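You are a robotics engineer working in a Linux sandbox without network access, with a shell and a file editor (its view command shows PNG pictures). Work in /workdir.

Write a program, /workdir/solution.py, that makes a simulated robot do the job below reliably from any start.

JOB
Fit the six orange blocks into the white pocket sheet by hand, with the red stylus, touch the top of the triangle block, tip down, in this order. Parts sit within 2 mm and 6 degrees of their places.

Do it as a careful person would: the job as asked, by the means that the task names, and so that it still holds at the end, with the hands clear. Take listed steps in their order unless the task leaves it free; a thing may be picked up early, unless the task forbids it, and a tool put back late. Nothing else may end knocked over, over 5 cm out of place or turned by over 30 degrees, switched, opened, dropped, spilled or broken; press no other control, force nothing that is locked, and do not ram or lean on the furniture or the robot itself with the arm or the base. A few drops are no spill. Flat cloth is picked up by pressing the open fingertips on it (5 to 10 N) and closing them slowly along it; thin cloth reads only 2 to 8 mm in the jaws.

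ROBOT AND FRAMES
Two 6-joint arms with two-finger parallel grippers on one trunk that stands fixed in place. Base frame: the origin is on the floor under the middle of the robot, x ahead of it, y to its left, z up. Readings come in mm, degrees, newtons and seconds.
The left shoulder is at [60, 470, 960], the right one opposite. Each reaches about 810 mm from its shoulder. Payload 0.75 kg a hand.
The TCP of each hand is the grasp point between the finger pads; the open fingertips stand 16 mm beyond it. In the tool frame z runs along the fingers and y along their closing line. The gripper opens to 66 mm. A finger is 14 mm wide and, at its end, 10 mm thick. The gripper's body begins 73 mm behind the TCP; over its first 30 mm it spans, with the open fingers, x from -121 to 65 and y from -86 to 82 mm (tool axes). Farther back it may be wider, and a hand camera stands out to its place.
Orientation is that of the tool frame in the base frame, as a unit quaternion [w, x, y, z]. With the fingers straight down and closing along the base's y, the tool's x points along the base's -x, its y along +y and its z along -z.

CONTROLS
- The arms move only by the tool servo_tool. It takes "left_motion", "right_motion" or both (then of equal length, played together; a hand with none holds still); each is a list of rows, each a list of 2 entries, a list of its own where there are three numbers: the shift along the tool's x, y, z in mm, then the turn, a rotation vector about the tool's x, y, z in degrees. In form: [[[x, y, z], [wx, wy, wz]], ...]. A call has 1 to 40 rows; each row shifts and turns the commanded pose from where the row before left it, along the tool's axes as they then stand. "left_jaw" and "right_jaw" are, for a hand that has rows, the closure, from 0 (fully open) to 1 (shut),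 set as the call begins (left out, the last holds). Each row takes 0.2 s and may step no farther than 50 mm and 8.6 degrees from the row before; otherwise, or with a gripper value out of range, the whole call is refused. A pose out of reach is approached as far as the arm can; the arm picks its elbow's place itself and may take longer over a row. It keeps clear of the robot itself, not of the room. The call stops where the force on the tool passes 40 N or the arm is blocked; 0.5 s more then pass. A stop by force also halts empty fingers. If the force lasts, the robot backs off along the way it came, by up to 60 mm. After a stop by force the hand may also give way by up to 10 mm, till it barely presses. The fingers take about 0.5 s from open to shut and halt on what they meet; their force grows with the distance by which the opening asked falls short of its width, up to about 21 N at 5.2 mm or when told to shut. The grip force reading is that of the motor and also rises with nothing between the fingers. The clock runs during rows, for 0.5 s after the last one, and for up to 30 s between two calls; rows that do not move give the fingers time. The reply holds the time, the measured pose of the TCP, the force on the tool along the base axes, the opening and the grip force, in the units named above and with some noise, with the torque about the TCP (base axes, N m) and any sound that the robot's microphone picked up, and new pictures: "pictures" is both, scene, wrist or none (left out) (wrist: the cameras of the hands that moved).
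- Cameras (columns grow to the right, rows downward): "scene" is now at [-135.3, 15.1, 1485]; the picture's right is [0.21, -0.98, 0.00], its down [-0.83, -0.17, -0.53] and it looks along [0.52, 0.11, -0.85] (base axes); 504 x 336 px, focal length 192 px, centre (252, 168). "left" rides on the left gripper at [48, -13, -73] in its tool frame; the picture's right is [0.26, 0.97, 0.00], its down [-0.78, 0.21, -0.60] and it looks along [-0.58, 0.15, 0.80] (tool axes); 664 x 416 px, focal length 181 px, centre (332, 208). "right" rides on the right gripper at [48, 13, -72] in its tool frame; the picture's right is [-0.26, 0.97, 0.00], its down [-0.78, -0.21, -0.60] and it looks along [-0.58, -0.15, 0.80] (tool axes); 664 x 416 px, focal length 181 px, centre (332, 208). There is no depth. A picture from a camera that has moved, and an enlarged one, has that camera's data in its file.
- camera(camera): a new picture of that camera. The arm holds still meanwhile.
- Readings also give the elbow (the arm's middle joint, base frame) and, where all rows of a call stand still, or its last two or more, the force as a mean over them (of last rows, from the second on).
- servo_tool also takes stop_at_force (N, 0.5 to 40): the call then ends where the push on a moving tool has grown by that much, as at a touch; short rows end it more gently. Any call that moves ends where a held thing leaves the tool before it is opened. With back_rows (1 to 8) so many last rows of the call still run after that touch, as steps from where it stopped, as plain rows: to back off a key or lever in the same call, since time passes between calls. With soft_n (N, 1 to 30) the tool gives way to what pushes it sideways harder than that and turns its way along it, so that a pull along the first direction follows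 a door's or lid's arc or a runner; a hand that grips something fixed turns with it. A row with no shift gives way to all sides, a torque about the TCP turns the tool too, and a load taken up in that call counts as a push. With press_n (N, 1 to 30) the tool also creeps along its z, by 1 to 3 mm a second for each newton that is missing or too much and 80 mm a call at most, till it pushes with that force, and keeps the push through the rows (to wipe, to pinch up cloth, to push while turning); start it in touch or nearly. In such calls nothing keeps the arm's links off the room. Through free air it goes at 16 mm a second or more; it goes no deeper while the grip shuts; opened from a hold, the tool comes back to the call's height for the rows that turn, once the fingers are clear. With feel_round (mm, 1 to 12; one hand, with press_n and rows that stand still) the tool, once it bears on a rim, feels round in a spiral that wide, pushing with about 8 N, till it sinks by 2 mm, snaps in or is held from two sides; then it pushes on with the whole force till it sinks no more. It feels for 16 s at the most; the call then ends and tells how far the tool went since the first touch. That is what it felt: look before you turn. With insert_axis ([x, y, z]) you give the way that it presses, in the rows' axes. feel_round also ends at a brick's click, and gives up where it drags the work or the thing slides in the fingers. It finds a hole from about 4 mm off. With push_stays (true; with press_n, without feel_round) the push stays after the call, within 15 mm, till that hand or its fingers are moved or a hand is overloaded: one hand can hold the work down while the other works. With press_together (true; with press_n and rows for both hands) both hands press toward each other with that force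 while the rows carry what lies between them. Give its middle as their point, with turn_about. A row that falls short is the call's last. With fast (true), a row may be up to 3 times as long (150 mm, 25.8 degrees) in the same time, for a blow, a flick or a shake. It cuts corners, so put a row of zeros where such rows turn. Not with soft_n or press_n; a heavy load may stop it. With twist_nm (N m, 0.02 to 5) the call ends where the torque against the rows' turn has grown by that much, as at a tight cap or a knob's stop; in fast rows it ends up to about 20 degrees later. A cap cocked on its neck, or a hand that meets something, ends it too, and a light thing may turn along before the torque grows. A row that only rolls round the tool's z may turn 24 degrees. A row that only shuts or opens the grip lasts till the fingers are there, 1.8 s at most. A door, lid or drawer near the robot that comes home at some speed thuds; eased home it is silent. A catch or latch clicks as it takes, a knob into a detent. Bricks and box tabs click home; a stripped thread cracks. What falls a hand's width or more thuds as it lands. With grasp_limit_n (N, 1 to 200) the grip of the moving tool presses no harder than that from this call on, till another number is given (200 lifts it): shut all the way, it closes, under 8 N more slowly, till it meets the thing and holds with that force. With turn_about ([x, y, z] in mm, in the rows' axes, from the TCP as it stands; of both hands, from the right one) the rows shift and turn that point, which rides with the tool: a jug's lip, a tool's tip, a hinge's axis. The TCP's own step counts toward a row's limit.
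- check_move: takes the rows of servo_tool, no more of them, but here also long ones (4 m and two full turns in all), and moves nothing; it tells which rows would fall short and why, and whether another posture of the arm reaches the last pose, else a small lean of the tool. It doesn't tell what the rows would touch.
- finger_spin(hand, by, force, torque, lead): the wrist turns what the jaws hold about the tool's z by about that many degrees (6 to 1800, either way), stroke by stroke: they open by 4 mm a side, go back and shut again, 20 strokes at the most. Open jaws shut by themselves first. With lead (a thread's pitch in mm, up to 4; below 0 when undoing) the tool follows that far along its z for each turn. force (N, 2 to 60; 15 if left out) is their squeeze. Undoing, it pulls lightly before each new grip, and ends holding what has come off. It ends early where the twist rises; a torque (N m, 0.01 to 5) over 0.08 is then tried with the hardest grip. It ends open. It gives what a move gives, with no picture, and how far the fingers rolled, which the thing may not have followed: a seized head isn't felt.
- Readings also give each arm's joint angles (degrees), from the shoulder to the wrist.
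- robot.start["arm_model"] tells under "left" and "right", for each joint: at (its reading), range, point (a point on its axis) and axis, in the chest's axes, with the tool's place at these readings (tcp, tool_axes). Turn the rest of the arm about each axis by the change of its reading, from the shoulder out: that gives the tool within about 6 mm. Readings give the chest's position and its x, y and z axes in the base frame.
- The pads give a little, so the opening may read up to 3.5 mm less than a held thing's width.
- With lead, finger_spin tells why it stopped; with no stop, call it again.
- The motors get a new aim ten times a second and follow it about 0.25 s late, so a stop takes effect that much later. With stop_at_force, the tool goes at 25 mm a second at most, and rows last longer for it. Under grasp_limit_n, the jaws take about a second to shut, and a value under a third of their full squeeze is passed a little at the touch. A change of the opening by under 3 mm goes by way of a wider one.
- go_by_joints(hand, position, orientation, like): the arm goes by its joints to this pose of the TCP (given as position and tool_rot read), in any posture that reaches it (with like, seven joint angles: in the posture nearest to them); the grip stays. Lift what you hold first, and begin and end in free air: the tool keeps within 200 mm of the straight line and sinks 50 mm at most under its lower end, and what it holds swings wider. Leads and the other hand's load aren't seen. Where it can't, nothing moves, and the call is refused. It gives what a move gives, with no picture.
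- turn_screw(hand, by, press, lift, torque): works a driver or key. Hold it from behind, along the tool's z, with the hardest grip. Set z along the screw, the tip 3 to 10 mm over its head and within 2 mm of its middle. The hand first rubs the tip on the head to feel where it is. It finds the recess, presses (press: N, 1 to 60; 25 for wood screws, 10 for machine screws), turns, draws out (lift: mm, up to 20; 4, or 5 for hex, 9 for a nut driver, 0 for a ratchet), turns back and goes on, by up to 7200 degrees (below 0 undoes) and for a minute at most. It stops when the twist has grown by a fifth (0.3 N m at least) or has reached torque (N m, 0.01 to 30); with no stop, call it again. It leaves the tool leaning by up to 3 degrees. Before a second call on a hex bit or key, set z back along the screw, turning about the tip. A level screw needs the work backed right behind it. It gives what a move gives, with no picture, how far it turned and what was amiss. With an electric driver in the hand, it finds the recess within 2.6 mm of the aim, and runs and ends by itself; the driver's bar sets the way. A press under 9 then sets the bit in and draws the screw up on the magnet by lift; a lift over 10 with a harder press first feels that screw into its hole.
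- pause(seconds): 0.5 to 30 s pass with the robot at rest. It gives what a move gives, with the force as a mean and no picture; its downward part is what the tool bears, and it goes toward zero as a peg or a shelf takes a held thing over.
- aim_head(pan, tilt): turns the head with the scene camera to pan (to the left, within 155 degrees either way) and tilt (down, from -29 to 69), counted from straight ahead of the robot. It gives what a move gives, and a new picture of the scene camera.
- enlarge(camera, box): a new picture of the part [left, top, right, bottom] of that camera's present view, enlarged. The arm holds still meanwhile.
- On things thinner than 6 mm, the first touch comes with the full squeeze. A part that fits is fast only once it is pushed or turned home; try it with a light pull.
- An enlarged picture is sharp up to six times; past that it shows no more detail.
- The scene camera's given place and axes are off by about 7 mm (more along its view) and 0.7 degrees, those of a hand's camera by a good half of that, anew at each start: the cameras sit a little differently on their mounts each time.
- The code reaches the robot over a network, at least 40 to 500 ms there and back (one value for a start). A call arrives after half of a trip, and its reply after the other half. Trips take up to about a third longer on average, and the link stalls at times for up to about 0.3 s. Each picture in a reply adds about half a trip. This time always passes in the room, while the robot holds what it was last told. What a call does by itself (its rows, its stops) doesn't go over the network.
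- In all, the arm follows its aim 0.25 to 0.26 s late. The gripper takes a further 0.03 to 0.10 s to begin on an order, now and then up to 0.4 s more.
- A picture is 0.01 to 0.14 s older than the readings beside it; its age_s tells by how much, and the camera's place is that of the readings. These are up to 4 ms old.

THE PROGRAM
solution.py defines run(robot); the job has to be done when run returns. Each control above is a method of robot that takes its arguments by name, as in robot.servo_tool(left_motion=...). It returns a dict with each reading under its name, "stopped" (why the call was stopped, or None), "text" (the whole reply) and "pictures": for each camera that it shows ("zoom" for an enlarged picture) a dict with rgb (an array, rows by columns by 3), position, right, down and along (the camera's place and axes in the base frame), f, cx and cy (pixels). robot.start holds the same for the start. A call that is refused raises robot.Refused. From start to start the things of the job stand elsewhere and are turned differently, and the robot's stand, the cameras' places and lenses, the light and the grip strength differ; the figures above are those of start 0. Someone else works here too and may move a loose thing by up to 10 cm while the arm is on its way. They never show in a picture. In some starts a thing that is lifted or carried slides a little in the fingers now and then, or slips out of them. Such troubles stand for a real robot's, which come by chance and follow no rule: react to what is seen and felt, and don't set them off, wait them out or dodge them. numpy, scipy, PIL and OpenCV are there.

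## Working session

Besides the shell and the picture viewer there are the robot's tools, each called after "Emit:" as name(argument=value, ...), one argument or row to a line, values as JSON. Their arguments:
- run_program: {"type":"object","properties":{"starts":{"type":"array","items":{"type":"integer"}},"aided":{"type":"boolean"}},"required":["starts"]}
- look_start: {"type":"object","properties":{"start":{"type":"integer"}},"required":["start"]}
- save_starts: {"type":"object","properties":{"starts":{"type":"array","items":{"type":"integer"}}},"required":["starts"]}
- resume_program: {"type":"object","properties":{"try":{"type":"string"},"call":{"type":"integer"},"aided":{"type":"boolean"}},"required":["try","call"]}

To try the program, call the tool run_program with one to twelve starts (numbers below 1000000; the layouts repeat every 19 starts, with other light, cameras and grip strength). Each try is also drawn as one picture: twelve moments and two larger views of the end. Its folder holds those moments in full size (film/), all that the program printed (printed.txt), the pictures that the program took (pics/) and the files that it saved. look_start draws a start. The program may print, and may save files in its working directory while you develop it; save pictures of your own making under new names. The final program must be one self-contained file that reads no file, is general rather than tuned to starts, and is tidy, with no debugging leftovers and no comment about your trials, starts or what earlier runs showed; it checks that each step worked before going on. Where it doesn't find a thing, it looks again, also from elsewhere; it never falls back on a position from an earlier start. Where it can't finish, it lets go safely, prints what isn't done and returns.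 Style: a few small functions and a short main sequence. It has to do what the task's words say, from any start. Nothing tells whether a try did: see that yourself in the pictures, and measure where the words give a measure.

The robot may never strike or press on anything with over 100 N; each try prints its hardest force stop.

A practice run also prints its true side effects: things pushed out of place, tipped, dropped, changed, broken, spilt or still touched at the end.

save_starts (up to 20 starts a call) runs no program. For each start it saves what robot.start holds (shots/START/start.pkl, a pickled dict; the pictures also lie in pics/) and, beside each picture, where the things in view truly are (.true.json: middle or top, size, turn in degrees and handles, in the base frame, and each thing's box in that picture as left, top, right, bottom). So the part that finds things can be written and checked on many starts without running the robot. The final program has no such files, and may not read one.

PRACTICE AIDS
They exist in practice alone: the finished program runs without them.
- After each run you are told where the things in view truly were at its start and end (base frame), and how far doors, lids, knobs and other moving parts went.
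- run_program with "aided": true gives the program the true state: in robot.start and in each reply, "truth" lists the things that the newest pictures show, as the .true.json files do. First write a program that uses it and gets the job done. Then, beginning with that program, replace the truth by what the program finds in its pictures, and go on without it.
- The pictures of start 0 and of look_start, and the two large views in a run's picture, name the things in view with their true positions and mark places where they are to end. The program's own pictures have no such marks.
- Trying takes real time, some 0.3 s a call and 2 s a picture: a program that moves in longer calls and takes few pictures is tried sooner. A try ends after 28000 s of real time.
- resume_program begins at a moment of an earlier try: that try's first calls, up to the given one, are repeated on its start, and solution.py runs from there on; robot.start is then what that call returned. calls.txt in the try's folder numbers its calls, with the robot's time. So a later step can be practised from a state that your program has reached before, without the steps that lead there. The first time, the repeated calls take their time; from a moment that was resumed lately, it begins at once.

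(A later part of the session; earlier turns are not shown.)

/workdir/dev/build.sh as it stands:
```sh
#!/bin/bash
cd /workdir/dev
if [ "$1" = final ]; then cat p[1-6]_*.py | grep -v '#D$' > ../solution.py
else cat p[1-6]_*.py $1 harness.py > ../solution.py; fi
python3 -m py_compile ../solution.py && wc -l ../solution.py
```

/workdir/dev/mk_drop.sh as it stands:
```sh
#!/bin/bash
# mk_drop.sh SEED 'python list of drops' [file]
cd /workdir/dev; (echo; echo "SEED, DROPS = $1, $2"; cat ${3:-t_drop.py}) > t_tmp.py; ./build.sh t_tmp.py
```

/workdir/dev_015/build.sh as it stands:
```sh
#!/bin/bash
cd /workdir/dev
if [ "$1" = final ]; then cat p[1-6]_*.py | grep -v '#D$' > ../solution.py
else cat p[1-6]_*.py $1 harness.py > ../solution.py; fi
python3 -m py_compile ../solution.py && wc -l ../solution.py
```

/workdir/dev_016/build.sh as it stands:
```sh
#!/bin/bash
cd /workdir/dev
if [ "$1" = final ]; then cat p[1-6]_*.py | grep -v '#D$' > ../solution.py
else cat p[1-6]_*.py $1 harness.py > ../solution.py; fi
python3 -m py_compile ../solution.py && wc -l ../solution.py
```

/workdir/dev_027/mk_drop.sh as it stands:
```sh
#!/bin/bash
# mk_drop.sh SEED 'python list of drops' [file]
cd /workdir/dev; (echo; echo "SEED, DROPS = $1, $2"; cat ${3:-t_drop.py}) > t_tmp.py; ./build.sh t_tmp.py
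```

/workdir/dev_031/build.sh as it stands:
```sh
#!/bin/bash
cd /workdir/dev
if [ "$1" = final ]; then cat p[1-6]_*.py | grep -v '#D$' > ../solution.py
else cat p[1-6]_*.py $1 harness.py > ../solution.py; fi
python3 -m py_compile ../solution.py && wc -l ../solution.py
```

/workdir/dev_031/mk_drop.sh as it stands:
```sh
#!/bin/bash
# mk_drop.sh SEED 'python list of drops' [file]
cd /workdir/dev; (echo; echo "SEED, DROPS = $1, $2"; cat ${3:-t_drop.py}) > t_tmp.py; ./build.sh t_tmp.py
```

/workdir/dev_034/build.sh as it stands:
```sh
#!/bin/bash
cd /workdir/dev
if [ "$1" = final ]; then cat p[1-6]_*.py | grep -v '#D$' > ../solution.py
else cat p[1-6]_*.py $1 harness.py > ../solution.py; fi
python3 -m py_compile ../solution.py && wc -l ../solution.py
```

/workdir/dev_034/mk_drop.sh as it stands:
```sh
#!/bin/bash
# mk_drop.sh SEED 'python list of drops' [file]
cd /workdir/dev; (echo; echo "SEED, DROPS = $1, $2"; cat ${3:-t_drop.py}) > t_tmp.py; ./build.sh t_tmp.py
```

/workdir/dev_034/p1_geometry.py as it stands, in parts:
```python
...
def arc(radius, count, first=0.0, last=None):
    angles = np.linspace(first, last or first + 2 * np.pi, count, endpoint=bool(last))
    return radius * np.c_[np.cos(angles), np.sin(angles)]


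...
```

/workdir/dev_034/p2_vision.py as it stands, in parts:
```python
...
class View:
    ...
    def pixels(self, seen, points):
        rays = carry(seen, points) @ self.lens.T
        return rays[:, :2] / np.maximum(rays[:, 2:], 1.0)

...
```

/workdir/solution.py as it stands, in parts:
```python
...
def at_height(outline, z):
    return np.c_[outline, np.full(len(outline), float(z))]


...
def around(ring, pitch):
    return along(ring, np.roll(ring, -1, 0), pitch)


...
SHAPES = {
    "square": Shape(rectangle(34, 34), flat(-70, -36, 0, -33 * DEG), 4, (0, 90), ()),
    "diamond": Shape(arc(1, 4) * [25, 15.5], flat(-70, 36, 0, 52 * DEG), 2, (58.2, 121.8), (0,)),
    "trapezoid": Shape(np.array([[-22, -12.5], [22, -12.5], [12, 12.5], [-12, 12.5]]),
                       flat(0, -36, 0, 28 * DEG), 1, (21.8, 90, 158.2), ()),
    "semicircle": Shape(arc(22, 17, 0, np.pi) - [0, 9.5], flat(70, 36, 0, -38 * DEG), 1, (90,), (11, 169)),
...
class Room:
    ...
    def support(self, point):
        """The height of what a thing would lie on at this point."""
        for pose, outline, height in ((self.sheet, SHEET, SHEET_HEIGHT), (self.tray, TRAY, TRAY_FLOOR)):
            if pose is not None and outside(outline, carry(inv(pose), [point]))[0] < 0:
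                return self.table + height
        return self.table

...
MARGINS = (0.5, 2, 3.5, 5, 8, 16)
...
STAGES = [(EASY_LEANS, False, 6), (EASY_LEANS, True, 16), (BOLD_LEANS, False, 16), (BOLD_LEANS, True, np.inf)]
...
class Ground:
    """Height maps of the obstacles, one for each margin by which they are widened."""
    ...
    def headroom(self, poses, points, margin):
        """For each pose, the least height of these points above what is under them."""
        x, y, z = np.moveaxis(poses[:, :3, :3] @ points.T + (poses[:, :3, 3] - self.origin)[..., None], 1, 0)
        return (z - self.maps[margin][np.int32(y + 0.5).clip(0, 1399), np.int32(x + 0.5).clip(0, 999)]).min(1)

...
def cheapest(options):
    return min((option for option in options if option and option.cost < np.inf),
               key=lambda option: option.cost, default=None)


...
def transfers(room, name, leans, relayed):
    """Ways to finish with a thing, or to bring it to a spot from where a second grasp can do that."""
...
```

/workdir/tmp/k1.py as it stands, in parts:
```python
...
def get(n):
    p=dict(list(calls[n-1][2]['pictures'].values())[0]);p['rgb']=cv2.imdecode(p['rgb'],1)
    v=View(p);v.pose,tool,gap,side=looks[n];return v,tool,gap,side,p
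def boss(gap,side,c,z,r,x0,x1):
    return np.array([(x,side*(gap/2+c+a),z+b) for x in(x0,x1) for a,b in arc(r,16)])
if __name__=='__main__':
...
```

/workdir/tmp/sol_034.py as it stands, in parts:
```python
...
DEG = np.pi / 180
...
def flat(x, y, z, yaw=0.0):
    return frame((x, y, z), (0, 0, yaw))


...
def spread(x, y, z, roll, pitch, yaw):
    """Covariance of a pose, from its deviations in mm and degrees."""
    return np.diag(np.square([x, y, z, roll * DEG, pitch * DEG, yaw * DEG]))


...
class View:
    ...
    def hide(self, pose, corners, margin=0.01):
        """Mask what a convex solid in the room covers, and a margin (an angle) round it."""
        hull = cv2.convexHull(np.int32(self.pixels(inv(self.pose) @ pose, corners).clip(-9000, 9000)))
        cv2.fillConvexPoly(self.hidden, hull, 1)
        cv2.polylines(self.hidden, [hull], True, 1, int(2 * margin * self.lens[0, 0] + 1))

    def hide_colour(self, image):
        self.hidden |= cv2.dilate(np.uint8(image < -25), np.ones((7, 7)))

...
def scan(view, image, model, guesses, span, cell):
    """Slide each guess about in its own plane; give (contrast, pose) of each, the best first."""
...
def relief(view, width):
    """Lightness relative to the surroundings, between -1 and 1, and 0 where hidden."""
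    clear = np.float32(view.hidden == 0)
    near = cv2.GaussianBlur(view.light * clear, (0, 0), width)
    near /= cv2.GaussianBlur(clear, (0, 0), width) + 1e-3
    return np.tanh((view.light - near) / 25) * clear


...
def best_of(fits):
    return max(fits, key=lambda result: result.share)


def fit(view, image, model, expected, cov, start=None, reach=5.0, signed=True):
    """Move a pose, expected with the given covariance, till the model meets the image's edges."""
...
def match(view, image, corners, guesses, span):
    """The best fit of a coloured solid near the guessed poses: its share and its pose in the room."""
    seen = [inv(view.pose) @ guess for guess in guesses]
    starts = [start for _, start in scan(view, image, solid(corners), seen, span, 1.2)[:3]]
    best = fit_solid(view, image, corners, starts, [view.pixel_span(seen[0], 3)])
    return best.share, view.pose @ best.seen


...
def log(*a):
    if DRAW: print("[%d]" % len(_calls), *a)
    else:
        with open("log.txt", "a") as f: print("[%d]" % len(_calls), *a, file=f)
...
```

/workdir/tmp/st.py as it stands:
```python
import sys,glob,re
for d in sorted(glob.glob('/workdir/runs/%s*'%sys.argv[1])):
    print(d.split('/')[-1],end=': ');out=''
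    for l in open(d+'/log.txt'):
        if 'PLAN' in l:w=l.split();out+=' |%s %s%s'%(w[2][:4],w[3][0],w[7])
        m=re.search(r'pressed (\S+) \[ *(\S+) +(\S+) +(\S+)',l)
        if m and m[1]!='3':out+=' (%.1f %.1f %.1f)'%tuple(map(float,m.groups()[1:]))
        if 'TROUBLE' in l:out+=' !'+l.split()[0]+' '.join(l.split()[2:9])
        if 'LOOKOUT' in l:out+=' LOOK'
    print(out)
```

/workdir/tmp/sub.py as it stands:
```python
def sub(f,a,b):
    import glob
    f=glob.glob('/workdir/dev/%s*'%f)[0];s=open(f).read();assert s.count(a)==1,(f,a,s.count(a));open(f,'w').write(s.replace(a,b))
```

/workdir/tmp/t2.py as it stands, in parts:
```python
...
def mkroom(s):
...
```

View /workdir/tmp/a.png

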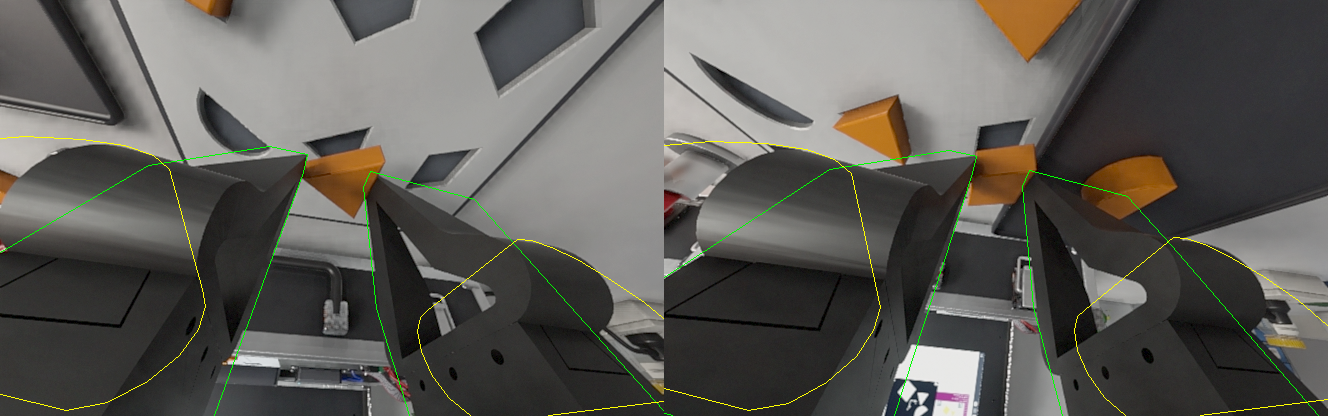

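```bash
cd /workdir/tmp; python3 - <<'E'
s=open('k1.py').read()
s=s.replace('''def boss(gap,side,c,z,r,x0,x1):
    return np.array([(x,side*(gap/2+c+a),z+b) for x in(x0,x1) for a,b in arc(r,16)])''','''def boss(gap,side,x,z,r,y0,y1):
    return np.array([(x+a,side*(gap/2+y),z+b) for y in(y0,y1) for a,b in arc(r,16)])''')
open('k1.py','w').write(s)
E
cat > k2.py <<'E'
from k1 import *
from scipy.optimize import least_squares
# boss outline points picked from the pictures
pts={118:{-1:[(0,213),(10,190),(30,170),(60,153),(90,146),(110,146),(150,158)],1:[(560,249),(585,265),(603,287),(612,310),(610,325),(520,238)]},
202:{-1:[(33,228),(40,200),(60,175),(90,155),(120,146),(140,146),(180,158)],1:[(545,245),(570,260),(590,282),(600,305),(598,322),(510,237)]}}
G={n:get(n) for n in pts}
def res(p):
    out=[]
    for n in pts:
        v,tool,gap,side,_=G[n]
        for s in pts[n]:
            h=cv2.convexHull(np.float32(v.pixels(inv(v.pose)@tool,np.array([(p[0]+a,s*(gap/2+y),p[1]+b) for y in(8,p[3]) for a,b in arc(p[2],64)]))))
            out+=[cv2.pointPolygonTest(h,tuple(map(float,q)),True) for q in pts[n][s]]
    return np.array(out)
for p0 in([20,-40,10,35],[15,-45,15,30]):
    r=least_squares(res,p0,diff_step=1e-2);print(r.x,np.round(r.fun))
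E
python3 k2.py
```

```text
[ 15.38 -48.22  11.3   27.4 ] [ 2. -1.  0.  1.  2.  2.  5.  0.  1.  1. -1. -2. -1.  2. -1. -2. -2. -3. -4. -2.  0.  2.  1. -1. -1.  1.]
[ 15.41 -48.23  11.28  27.39] [ 2. -0.  0.  1.  2.  2.  5.  0.  1.  1. -1. -2. -1.  2. -1. -2. -2. -3. -4. -2.  0.  2.  1. -1. -1.  1.]
```

```bash
cd /workdir/tmp; python3 - <<'E'
from sub import sub
sub('p1','''    corners = [(-1.5, 0, 16), (8.5, 0, 16), (-1.5, 2.2, 16), (8.5, 2.2, 16), (-22, 5, -39), (30, 5, -39),
               (-22, 27, -39), (20, 27, -39), (-16, 5, -69), (20, 5, -69), (-16, 30, -69), (16, 30, -69)]
''','''    corners = [(-1.5, 0, 16), (8.5, 0, 16), (-1.5, 2.2, 16), (8.5, 2.2, 16), (-22, 5, -39), (30, 5, -39),
               (-22, 27, -39), (21, 27, -39), (27, 28, -47), (24, 28, -56),
               (-16, 5, -69), (20, 5, -69), (-16, 30, -69), (16, 30, -69)]
''')
E
../dev/build.sh; python3 k1.py 15.4 -48.2 11.3 8 27.4 118 202
```

```text
1488 ../solution.py
[(118, 'l', 34.0), (121, 'l', 34.0), (202, 'l', 28.1), (203, 'l', 28.1)]
```

View /workdir/tmp/a.png

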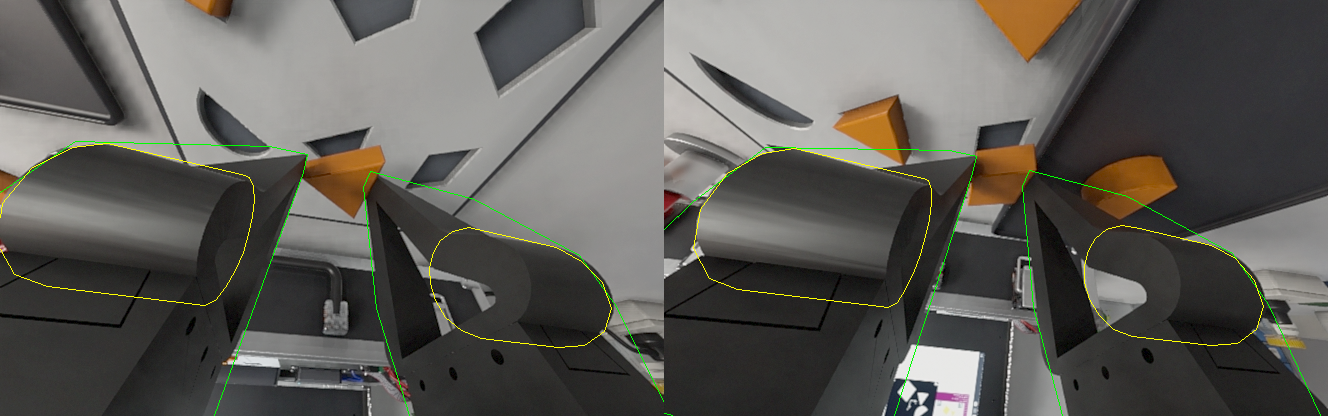

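```bash
cd /workdir/tmp; cat > k3.py <<'E'
from k1 import *
import re,importlib.util
sp=importlib.util.spec_from_file_location('old','sol_034.py');old=importlib.util.module_from_spec(sp);sp.loader.exec_module(old)
L=open('/workdir/runs/034_start47/log.txt').read().split('\n')
sheet=None
for l in L:
    m=re.match(r'\[(\d+)\] survey: sheet \[ *(\S+) +(\S+) +(\S+) *\] (\S+)',l)
    if m:sheet=flat(*map(float,m.groups()[1:4]),float(m[5])*DEG)
    m=re.match(r'\[(\d+)\] +calib \S+ share (\S+)',l)
    if m and int(m[1])>40 and int(m[1]) in looks:
        n=int(m[1]);out=[]
        for fc in(old.finger_corners,finger_corners):
            v,tool,gap,side,p=get(n)
            for s in(-1,1):v.hide(tool,fc(gap,s),1*DEG)
            v.hide_colour(np.minimum(v.orange,v.red))
            span=15;guesses = [inv(v.pose) @ sheet @ flat(0, 0, z * span / 4, yaw * DEG) for yaw in np.arange(-span / 5, span / 5 + 1, 1.5) for z in (-1, 0, 1)]
            starts = [None] + [seen for _, seen in scan(v, relief(v, 10), sheet_sketch, guesses, span, 2.0)[:2]]
            out.append(best_of(fit(v,v.light,sheet_model,inv(v.pose)@sheet,spread(3,3,3,.6,.6,.6),s,7) for s in starts).share)
        print(n,m[2],np.round(out,2),end='; ')
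E
python3 k3.py; (python3 t2.py 0 1 2 3 4 5 6 7 8 9 > t2a.txt &  python3 t2.py 10 11 12 13 14 15 16 17 18 > t2b.txt; wait); echo; cat t2a.txt t2b.txt
```

```text
51 0.99 [0.99 0.99]; 54 0.96 [0.96 0.98]; 93 0.97 [0.97 0.97]; 118 0.99 [0.99 0.99]; 121 0.99 [0.99 0.99]; 145 0.67 [0.67 0.83]; 171 0.87 [0.87 1.  ]; 174 0.85 [0.85 1.  ]; 202 0.52 [0.51 0.63]; 203 0.54 [0.53 0.64]; 
0 sx 455 min 382 pen:l8(1) dia:l8(1) sem:l16(3) tri:l24(5) tra:r0>(5) tra:l0(1) squ:r8>(9) squ:l0(0) sty:l32(1) 18s
1 sx 455 min 322 dia:l0(0) sem:l0(1) pen:l16(2) tri:r0>(5) tri:l8(1) tra:r8>(6) tra:l0(1) squ:r8>(6) squ:l8(1) sty:l48(2) 19s
2 sx 455 min 324 pen:r8(1) tra:r24(5) sem:r24(5) dia:r8>(6) dia:l0(0) squ:r8>(6) squ:l0(0) tri:r8>(7) tri:l0(1) sty:r40(1) 21s
3 sx 405 min 274 pen:r16(2) dia:l16(5) sem:r24(5) tri:r0>(5) tri:l8(1) squ:r0>(5) squ:l8(1) tra:r8>(6) tra:l8(1) sty:l36(1) 20s
4 sx 355 min 228 pen:r0(0) tra:r8(2) tri:r24(5) dia:r0>(5) dia:l0(0) squ:r8>(5) squ:l0(0) sem:r8(14) sty:r32(1) 24s
5 sx 455 min 364 sem:l0(1) pen:l16(2) dia:l16(3) tri:r0>(5) tri:l0(1) squ:r0>(5) squ:l8(1) tra:r32>(13) tra:l0(0) sty:l44(2) 18s
6 sx 455 min 338 sem:l8(1) pen:l16(3) tri:r0>(5) tri:l8(1) squ:r0>(5) squ:l8(1) tra:r0>(6) tra:l8(2) dia:r8>(6) dia:l8(2) sty:r52(4) 30s
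7 sx 405 min 273 pen:l0(0) tri:l0(0) sem:l0(1) dia:l8(1) squ:l16(3) tra:r0>(5) tra:l0(0) sty:l32(1) 16s
8 sx 305 min 249 pen:l0(0) sem:l0(0) dia:l0(1) squ:l0(1) tri:r0>(5) tri:l0(0) tra:r0>(5) tra:l0(0) sty:l28(1) 23s
9 sx 455 min 340 pen:l16(3) sem:l8(3) tri:r0>(5) tri:l8(1) squ:r0>(6) squ:l8(1) dia:r16>(8) dia:l8(1) tra:r27>(27) tra:l8(1) sty:l44(1) 31s
10 sx 355 min 253 pen:l0(0) sem:l0(0) squ:l16(3) tri:r0>(5) tri:l0(0) dia:r0>(5) dia:l0(0) tra:r0>(5) tra:l0(0) sty:l36(1) 22s
11 sx 455 min 329 sem:l0(1) pen:l16(3) dia:l24(5) tri:r0>(5) tri:l8(1) squ:r0>(6) squ:l8(1) tra:r8>(6) tra:l8(2) sty:l44(2) 20s
12 sx 455 min 325 dia:l0(1) pen:l8(1) sem:l0(1) tri:l24(5) squ:r8>(5) squ:l0(0) tra:r8>(6) tra:l0(0) sty:l32(1) 16s
13 sx 355 min 240 pen:r8(1) dia:l8(1) squ:l16(3) tra:r24(5) tri:r8>(5) tri:l0(0) sem:l0(13) sty:r36(1) 19s
14 sx 455 min 332 pen:r0(0) tri:r24(5) squ:r0>(5) squ:l0(0) tra:r16>(7) tra:l0(0) sem:r16(8) dia:r16>(13) dia:l0(0) sty:r28(1) 23s
15 sx 455 min 320 sem:l0(1) dia:l8(1) pen:l8(1) tri:r0>(5) tri:l0(1) tra:r8>(6) tra:l0(1) squ:r8>(7) squ:l0(0) sty:l40(1) 18s
16 sx 355 min 222 pen:l0(0) dia:l0(0) sem:l16(3) squ:l16(5) tra:r0>(5) tra:l0(0) tri:r8>(5) tri:l0(0) sty:l36(1) 23s
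17 sx 505 min 380 pen:l24(6) tri:r0>(7) tri:l16(2) squ:r8>(8) squ:l16(5) dia:r0>(7) dia:l16(2) tra:r32>(13) tra:l0(0) sem:l24(17) sty:l60(10) 49s
18 sx 505 min 439 pen:r16(3) dia:r16>(7) dia:l0(0) tra:r16>(8) tra:l0(1) squ:r16>(8) squ:l0(0) sem:r32(9) tri:r16>(9) tri:l8(2) sty:r48(3) 32s
```

```bash
cd /workdir; cd tmp; cat > k4.py <<'E'
import t2;from t2 import *
import solution as S
rng=np.random.default_rng(int(sys.argv[1]));N=int(sys.argv[2]);new_fp=S.finger_points
def old_fp(gap,spare=0):return new_fp(gap+spare,0)
def best(room,name):
    b=None
    for leans,rel,enough in STAGES:
        b=cheapest(list(transfers(room,name,leans,rel))+[b])
        if b and b.cost<enough:break
    return b
k=0
while k<N:
    s=rng.integers(19);room=mkroom(s);name=rng.choice(list(SHAPES));p=room.loose[name]
    a=rng.uniform(0,6.28);d=rng.uniform(40,100);q=flat(d*np.cos(a),d*np.sin(a),0)@p@flat(0,0,0,rng.uniform(-.5,.5))
    q[2,3]=room.support(q[:3,3])
    if q[2,3]>751:continue
    g=Ground(room,name);ring=around(at_height(SHAPES[name].outline,0),3)[0]
    if g.headroom(q[None],ring,.5)[0]<-.5:continue
    near=[g.headroom(q[None],ring,m)[0]<-.5 for m in MARGINS]
    if not near[-1]:continue
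    k+=1;room.loose={name:q};room.seated=set(SHAPES)-{name}
    b=best(room,name)
    out='%.0f'%b.cost if b else 'NONE'
    if not b or b.cost>18:
        S.finger_points=old_fp;o=best(room,name);S.finger_points=new_fp;out+=' old '+('%.0f'%o.cost if o else 'NONE')
    print(s,name,q[:2,3].round(),'gap<%g'%MARGINS[near.index(True)],out,flush=True)
E
(timeout 560 python3 k4.py 1 60 > k4a.txt & timeout 560 python3 k4.py 2 60 > k4b.txt; wait); cat k4a.txt k4b.txt | wc -l; grep -h old k4a.txt k4b.txt
```

```text
120
4 semicircle [195. -83.] gap<8 NONE old NONE
17 square [584. -25.] gap<8 31 old 31
10 semicircle [203. -94.] gap<8 24 old 24
10 triangle [ 199. -272.] gap<8 NONE old NONE
10 semicircle [202. -65.] gap<2 28 old 28
5 trapezoid [ 581. -100.] gap<8 31 old 31
14 trapezoid [ 584. -265.] gap<8 29 old 29
11 trapezoid [ 603. -279.] gap<8 27 old 27
18 trapezoid [ 622. -174.] gap<8 24 old 24
4 semicircle [196. -23.] gap<5 24 old 24
12 square [554. -42.] gap<16 22 old 22
```

```bash
cd /workdir; dev/mk_drop.sh 5 '["over", "way"]'
```

```text
1520 ../solution.py
```

Emit:
run_program(
  starts=[47,52],
)

```text
start 47: the program ran to its end; ended at 492 s after 278 calls; force stops 0; side effects: none; picture: runs/035_start47/film.png
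truly, at the start (base frame, mm): square block middle [465.0, -95.0, 763.0], turned -84.0 degrees; triangle block middle [359.0, -254.0, 759.0], turned 97.0 degrees; semicircle block middle [398.0, -45.0, 763.0], turned 95.0 degrees; pentagon block middle [467.0, -31.0, 763.0], turned -95.0 degrees; diamond block middle [340.0, -113.0, 759.0], turned -124.0 degrees; trapezoid block middle [584.0, -141.0, 759.0], turned 119.0 degrees; red stylus middle [558.0, -52.0, 808.0], turned -89.0 degrees; block tray middle [430.0, -95.0, 754.0], turned -90.0 degrees; pocket sheet middle [455.0, 145.0, 756.0], turned -90.0 degrees; power switch middle [623.0, -123.0, 805.0], turned to 12.0 degrees (shut -12.0, open 12.0); stylus stand middle [558.0, -52.0, 772.0], turned -89.0 degrees; right latch lever middle [621.0, -45.0, 822.0], turned to -0.0 degrees (shut 0.0, open 110.0); stop button rim middle [689.0, -146.0, 854.0], turned to -0.0 degrees (shut 0.0, open 50.0); emergency stop button middle [689.0, -146.0, 854.0], slid to -0.0 (shut 0.0, open 4.0); carrying handle middle [619.0, 115.0, 789.0], turned to -0.0 degrees (shut 0.0, open 90.0); left latch lever middle [621.0, 275.0, 822.0], turned to -0.0 degrees (shut 0.0, open 110.0)
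truly, at the end (base frame, mm): square block middle [420.0, 215.0, 765.0], turned 57.0 degrees; triangle block middle [492.0, 139.0, 765.0], turned 174.0 degrees; semicircle block middle [493.0, 73.0, 765.0], turned -128.0 degrees; pentagon block middle [422.0, 75.0, 765.0], turned -70.0 degrees; diamond block middle [492.0, 214.0, 765.0], turned -38.0 degrees; trapezoid block middle [587.0, -136.0, 759.0], turned 111.0 degrees; red stylus middle [558.0, -52.0, 808.0], turned -89.0 degrees; left latch lever middle [621.0, 275.0, 822.0], turned to -0.0 degrees (shut 0.0, open 110.0); left latch loop middle [621.0, 275.0, 809.0], turned to 0.0 degrees (shut 0.0, open 170.0)
truly, parts that move: power switch turns from -12 (shut) to 12 (open) degrees: 12 at the start, 12 to 12 on the way, 12 at the end; right latch lever turns from 0 (shut) to 110 (open) degrees: -0 at the start, -0 to -0 on the way, -0 at the end; stop button rim turns from 0 (shut) to 50 (open) degrees: -0 at the start, -0 to -0 on the way, -0 at the end; emergency stop button slides from 0 (shut) to 4 (open) mm: -0 at the start, -0 to -0 on the way, -0 at the end; carrying handle turns from 0 (shut) to 90 (open) degrees: -0 at the start, -0 to -0 on the way, -0 at the end; left latch lever turns from 0 (shut) to 110 (open) degrees: -0 at the start, -0 to -0 on the way, -0 at the end; capture key slides from 0 (shut) to 3 (open) mm: -0 at the start, -0 to -0 on the way, -0 at the end; left latch loop turns from 0 (shut) to 170 (open) degrees: 0 at the start, 0 to 0 on the way, 0 at the end
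Trouble: the fingers did not close as planned
Stopped: nothing that is left can be seen and reached
Not done: fit the trapezoid block, touch the triangle block
real time 336 s, calls 278, pictures 118

start 52: the program ran to its end; ended at 640 s after 393 calls; force stops 0; side effects: none; picture: runs/035_start52/film.png
truly, at the start (base frame, mm): square block middle [465.0, -195.0, 763.0], turned -84.0 degrees; triangle block middle [409.0, -221.0, 763.0], turned -83.0 degrees; semicircle block middle [332.0, -101.0, 759.0], turned 91.0 degrees; pentagon block middle [436.0, -129.0, 763.0], turned 33.0 degrees; diamond block middle [334.0, -185.0, 759.0], turned 96.0 degrees; trapezoid block middle [547.0, -306.0, 759.0], turned -171.0 degrees; pocket sheet middle [455.0, 45.0, 756.0], turned -90.0 degrees; block tray middle [430.0, -195.0, 754.0], turned -90.0 degrees; carrying handle middle [619.0, 15.0, 789.0], turned to -0.0 degrees (shut 0.0, open 90.0); left latch lever middle [621.0, 175.0, 822.0], turned to -0.0 degrees (shut 0.0, open 110.0); left latch loop middle [621.0, 175.0, 809.0], turned to 0.0 degrees (shut 0.0, open 170.0); power switch middle [623.0, -223.0, 805.0], turned to 12.0 degrees (shut -12.0, open 12.0); stylus stand middle [563.0, -204.0, 772.0], turned -88.0 degrees; capture key middle [686.0, -419.0, 776.0], slid to -0.0 (shut 0.0, open 3.0); teach key middle [686.0, -453.0, 776.0], slid to -0.0 (shut 0.0, open 3.0); keypad cord middle [682.0, -350.0, 760.0]
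truly, at the end (base frame, mm): square block middle [421.0, 117.0, 765.0], turned -33.0 degrees; triangle block middle [489.0, 50.0, 765.0], turned 53.0 degrees; semicircle block middle [495.0, -24.0, 765.0], turned -128.0 degrees; pentagon block middle [419.0, -22.0, 765.0], turned 74.0 degrees; diamond block middle [493.0, 116.0, 765.0], turned 142.0 degrees; trapezoid block middle [421.0, 47.0, 765.0], turned -62.0 degrees; red stylus middle [617.0, 149.0, 756.0], turned -171.0 degrees; block tray middle [425.0, -193.0, 754.0], turned -91.0 degrees
truly, parts that move: carrying handle turns from 0 (shut) to 90 (open) degrees: -0 at the start, -0 to -0 on the way, -0 at the end; left latch lever turns from 0 (shut) to 110 (open) degrees: -0 at the start, -0 to -0 on the way, -0 at the end; left latch loop turns from 0 (shut) to 170 (open) degrees: 0 at the start, 0 to 0 on the way, 0 at the end; power switch turns from -12 (shut) to 12 (open) degrees: 12 at the start, 12 to 12 on the way, 12 at the end; capture key slides from 0 (shut) to 3 (open) mm: -0 at the start, -0 to -0 on the way, -0 at the end; teach key slides from 0 (shut) to 3 (open) mm: -0 at the start, -0 to -0 on the way, -0 at the end; calibrate key slides from 0 (shut) to 3 (open) mm: -0 at the start, -0 to -0 on the way, -0 at the end; save key slides from 0 (shut) to 3 (open) mm: -0 at the start, -0 to -0 on the way, -0 at the end
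Trouble: let fall for practice
Trouble: the fingers did not close as planned
Stopped: nothing that is left can be seen and reached
Not done: touch the triangle block, put the stylus into its stand
real time 498 s, calls 393, pictures 151
```

```bash
cd /workdir; python3 tmp/st.py 035; tail -32 runs/035_start47/log.txt | cut -c1-170; echo; grep -n -A60 "let fall" runs/035_start52/log.txt | grep -v "sits?" | cut -c1-170
```

```text
035_start47:  |pent l16 (0.3 -0.4 -0.3) |semi l8 (-0.4 -0.0 3.4) (-0.8 0.4 3.0) |tria r0 |tria l8 (-0.3 -0.1 -0.6) |squa r8 |squa l8 (-0.6 -0.4 0.3) |diam r24 |diam l0 (-0.2 -0.3 -1.0) |trap r27 ![269]the fingers did not close as planned
035_start52:  |pent r0 (1.6 0.5 -0.8) |tria r24 (-1.0 -2.0 4.3) (-0.9 -2.4 5.5) (0.1 -0.1 -0.1) |squa r8 |squa l0 (0.8 -1.2 3.8) (0.2 0.2 -0.2) |trap r16 |trap l0 (-0.5 0.7 -0.3) LOOK |semi r16 (-2.8 0.2 4.3) (-1.2 -0.4 -0.9) |diam r0 |diam l0 (0.4 -0.3 -0.4) |styl r32 ![344]let fall for practice LOOK |styl l54 ![368]the fingers did not close as planned LOOK LOOK
[251]   pressed 2.5 [-0.19 -0.27 -0.99 -0.1  -0.1  -0.23]
[257] sheet share 0.93
[257]   sits? square found 1.00 dent -0.42 bulge 0.25
[257]   sits? diamond found 1.00 dent -0.58 bulge 0.50
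[257]   sits? semicircle found 1.00 dent -0.74 bulge 0.10
[257]   sits? pentagon found 1.00 dent -0.71 bulge 0.33
[257]   sits? triangle found 1.00 dent -0.29 bulge 0.06
[257]   tray 1.25 [438.96 -95.36 739.97]
[258]   trapezoid 0.78 [ 590.37 -139.87  739.33] yaw 121.1 lean 0.0 next 0
[259]   stylus 0.96 [563.53 -51.96 747.4 ] [-0. -0.  1.]
[259] survey: sheet [460.71 144.04 751.97] -89.77 seated ['diamond', 'pentagon', 'semicircle', 'square', 'triangle'] loose ['trapezoid']
[259]   from [ 590.37 -139.87  739.33] [0. 0. 1.] [ 2.63  2.26 28.64]
[259] PLAN trapezoid right cost 27.5 tilt 27 [382.85 108.72 751.97] relay
[263]   see trapezoid 0.93 [ 0.03 -0.56 -1.57] [-0.   -0.13 -2.24]
[264]    settle 1.77 1.30 [-0.12 -0.2   0.3  -0.12 -0.57 -0.02]
[265]   see trapezoid 0.88 [-0.15 -0.13  0.19] [ 0.04 -0.1  -0.09]
[266]    settle 1.28 0.45 [ 0.02  0.19 -0.46 -0.17  0.26  0.07]
[267]   sunk [-3.05 -1.24 -3.66]
[268]    settle 0.65 0.28 [ 0.02 -0.01  0.04  0.07  0.11 -0.03]
[268]   sunk [ 0.6  -0.    0.27]
[269]   gripped gap 31.9 of 40.9 [0.97 0.87 3.41]
[269] TROUBLE the fingers did not close as planned
[276] sheet share 0.93
[276]   sits? square found 1.00 dent -0.42 bulge 0.23
[276]   sits? diamond found 1.00 dent -0.58 bulge 0.51
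[276]   sits? semicircle found 1.00 dent -0.76 bulge 0.16
[276]   sits? pentagon found 1.00 dent -0.72 bulge 0.30
[276]   sits? triangle found 1.00 dent -0.27 bulge 0.07
[276]   tray 1.25 [435.61 -94.19 739.97]
[277]   trapezoid 0.93 [ 592.65 -134.68  739.14] yaw 109.9 lean 0.0 next 0
[278]   stylus 0.93 [563.44 -51.9  747.44] [-0. -0.  1.]
[278] survey: sheet [460.71 144.04 751.97] -89.77 seated ['diamond', 'pentagon', 'semicircle', 'square', 'triangle'] loose ['trapezoid']

350:[344] TROUBLE let fall for practice
351-[350] sheet share 0.99
358-[350]   tray 1.39 [ 427.84 -186.85  755.79]
359-[351]   lying 0.27 [ 597.79 -213.91  761.3 ] [ 0.97 -0.26 -0.02]
360-[351]   lying 0.20 [ 704.48 -234.76  762.82] [-0.97  0.24  0.  ]
361-[351]   stylus 0.28 [ 577.16 -204.96  763.17] [-0.  0.  1.]
362-[351]   lying 0.27 [ 597.75 -213.98  761.3 ] [ 0.97 -0.26 -0.02]
363-[351]   lying 0.20 [ 704.44 -234.72  762.84] [-0.97  0.24  0.  ]
364-[351]   stylus 0.27 [ 597.74 -213.98  762.04] [ 0.97 -0.26  0.  ]
365-[352]   lying 1.00 [520.59  68.91 769.29] [-0.06  1.   -0.02]
366-[352]   lying 0.87 [509.52 181.51 771.93] [-0.01 -1.    0.09]
367-[352]   stylus 1.00 [520.59  68.9  774.04] [-0.06  1.    0.  ]
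368-[352] survey: sheet [457.44  53.52 767.79] -89.58 seated ['diamond', 'pentagon', 'semicircle', 'square', 'trapezoid', 'triangle'] loose []
369-[352] LOOKOUT [517.52 118.81 774.04]
370-[355]   calib left share 1.00 [1.   1.   0.63] [ 0.98 -0.72  0.64] [-0.04 -0.03  0.07]
371-[357]   lying 0.00 [ 586.84 -330.76  762.04] [ 0.21 -0.98  0.  ]
372-[357]   lying 0.00 [ 607.63 -428.57  762.04] [-0.21  0.98  0.  ]
373-[357]   stylus 0.00 [ 563.35 -220.76  763.79] [ 0. -0.  1.]
374-[358]   lying 0.99 [506.42  65.14 783.34] [-0.09  1.    0.04]
375-[358]   lying 0.78 [496.15 177.49 787.02] [ 0.09 -1.   -0.03]
376-[358]   stylus 0.99 [506.43  65.11 786.04] [-0.09  1.    0.  ]
377-[360]   from [506.43  65.11 786.04] [-0.09  1.    0.  ] [-14.36   0.    94.43]
378-[360] PLAN stylus left cost 23.9 tilt 54 [ 471.27 -180.73  766.04] relay
379-[363]   see stylus 0.99 [-1.65 -0.2  -1.75] [ 1.07 -2.44  0.  ]
380-[364]    settle 1.31 2.24 [-0.02 -0.16 -0.2   0.22  0.02 -0.54]
381-[365]   see stylus 0.98 [ 0.06 -0.19  0.55] [ 0.01 -0.    0.  ]
382-[366]    settle 1.18 0.02 [ 0.03  0.15 -0.15 -0.45  0.07  0.55]
383-[367]   sunk [-0.8   0.08  0.51]
384-[368]   gripped gap 0.0 of 12.5 [ 0.39  0.71 -0.24]
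385-[368] TROUBLE the fingers did not close as planned
386-[374] sheet share 1.00
393-[374]   tray 1.39 [ 427.83 -186.85  755.79]
394-[375]   lying 0.28 [ 598.35 -208.14  761.07] [ 0.97 -0.25 -0.03]
395-[375]   lying 0.20 [ 704.47 -234.68  762.78] [-0.97  0.23  0.  ]
396-[375]   stylus 0.28 [ 577.17 -204.95  763.17] [-0.  0.  1.]
397-[375]   lying 0.27 [ 754.46 -248.86  762.86] [-0.97  0.26  0.02]
398-[375]   lying 0.20 [ 647.64 -227.19  761.12] [ 0.97 -0.25 -0.01]
399-[375]   stylus 0.27 [ 754.47 -248.87  762.04] [-0.97  0.26  0.  ]
400-[376]   lying 0.86 [624.71 111.02 761.92] [-0.13  0.99 -0.02]
401-[376]   lying 0.73 [608.   212.77 761.89] [ 0.17 -0.99 -0.01]
402-[376]   stylus 0.86 [624.71 111.01 762.04] [-0.13  0.99  0.  ]
403-[376] survey: sheet [457.44  53.52 767.79] -89.58 seated ['diamond', 'pentagon', 'semicircle', 'square', 'trapezoid', 'triangle'] loose []
404-[376] LOOKOUT [ 400.   -100.    755.79]
405-[379]   calib right share 0.95 [0.95 0.95 0.95] [ 0.48  1.16 -1.15] [-0.09 -0.13 -0.03]
406-[381]   lying 0.34 [ 627.96 -219.84  762.35] [ 0.99 -0.11  0.  ]
407-[381]   lying 0.27 [ 727.37 -230.68  762.14] [-0.99  0.11  0.  ]
408-[381]   stylus 0.34 [ 627.96 -219.84  762.04] [ 0.99 -0.11  0.  ]
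409-[382]   lying 0.71 [ 771.09 -235.28  762.14] [-0.99  0.11  0.  ]
410-[382]   lying 0.62 [ 662.65 -223.71  760.04] [ 0.99 -0.11 -0.01]
```

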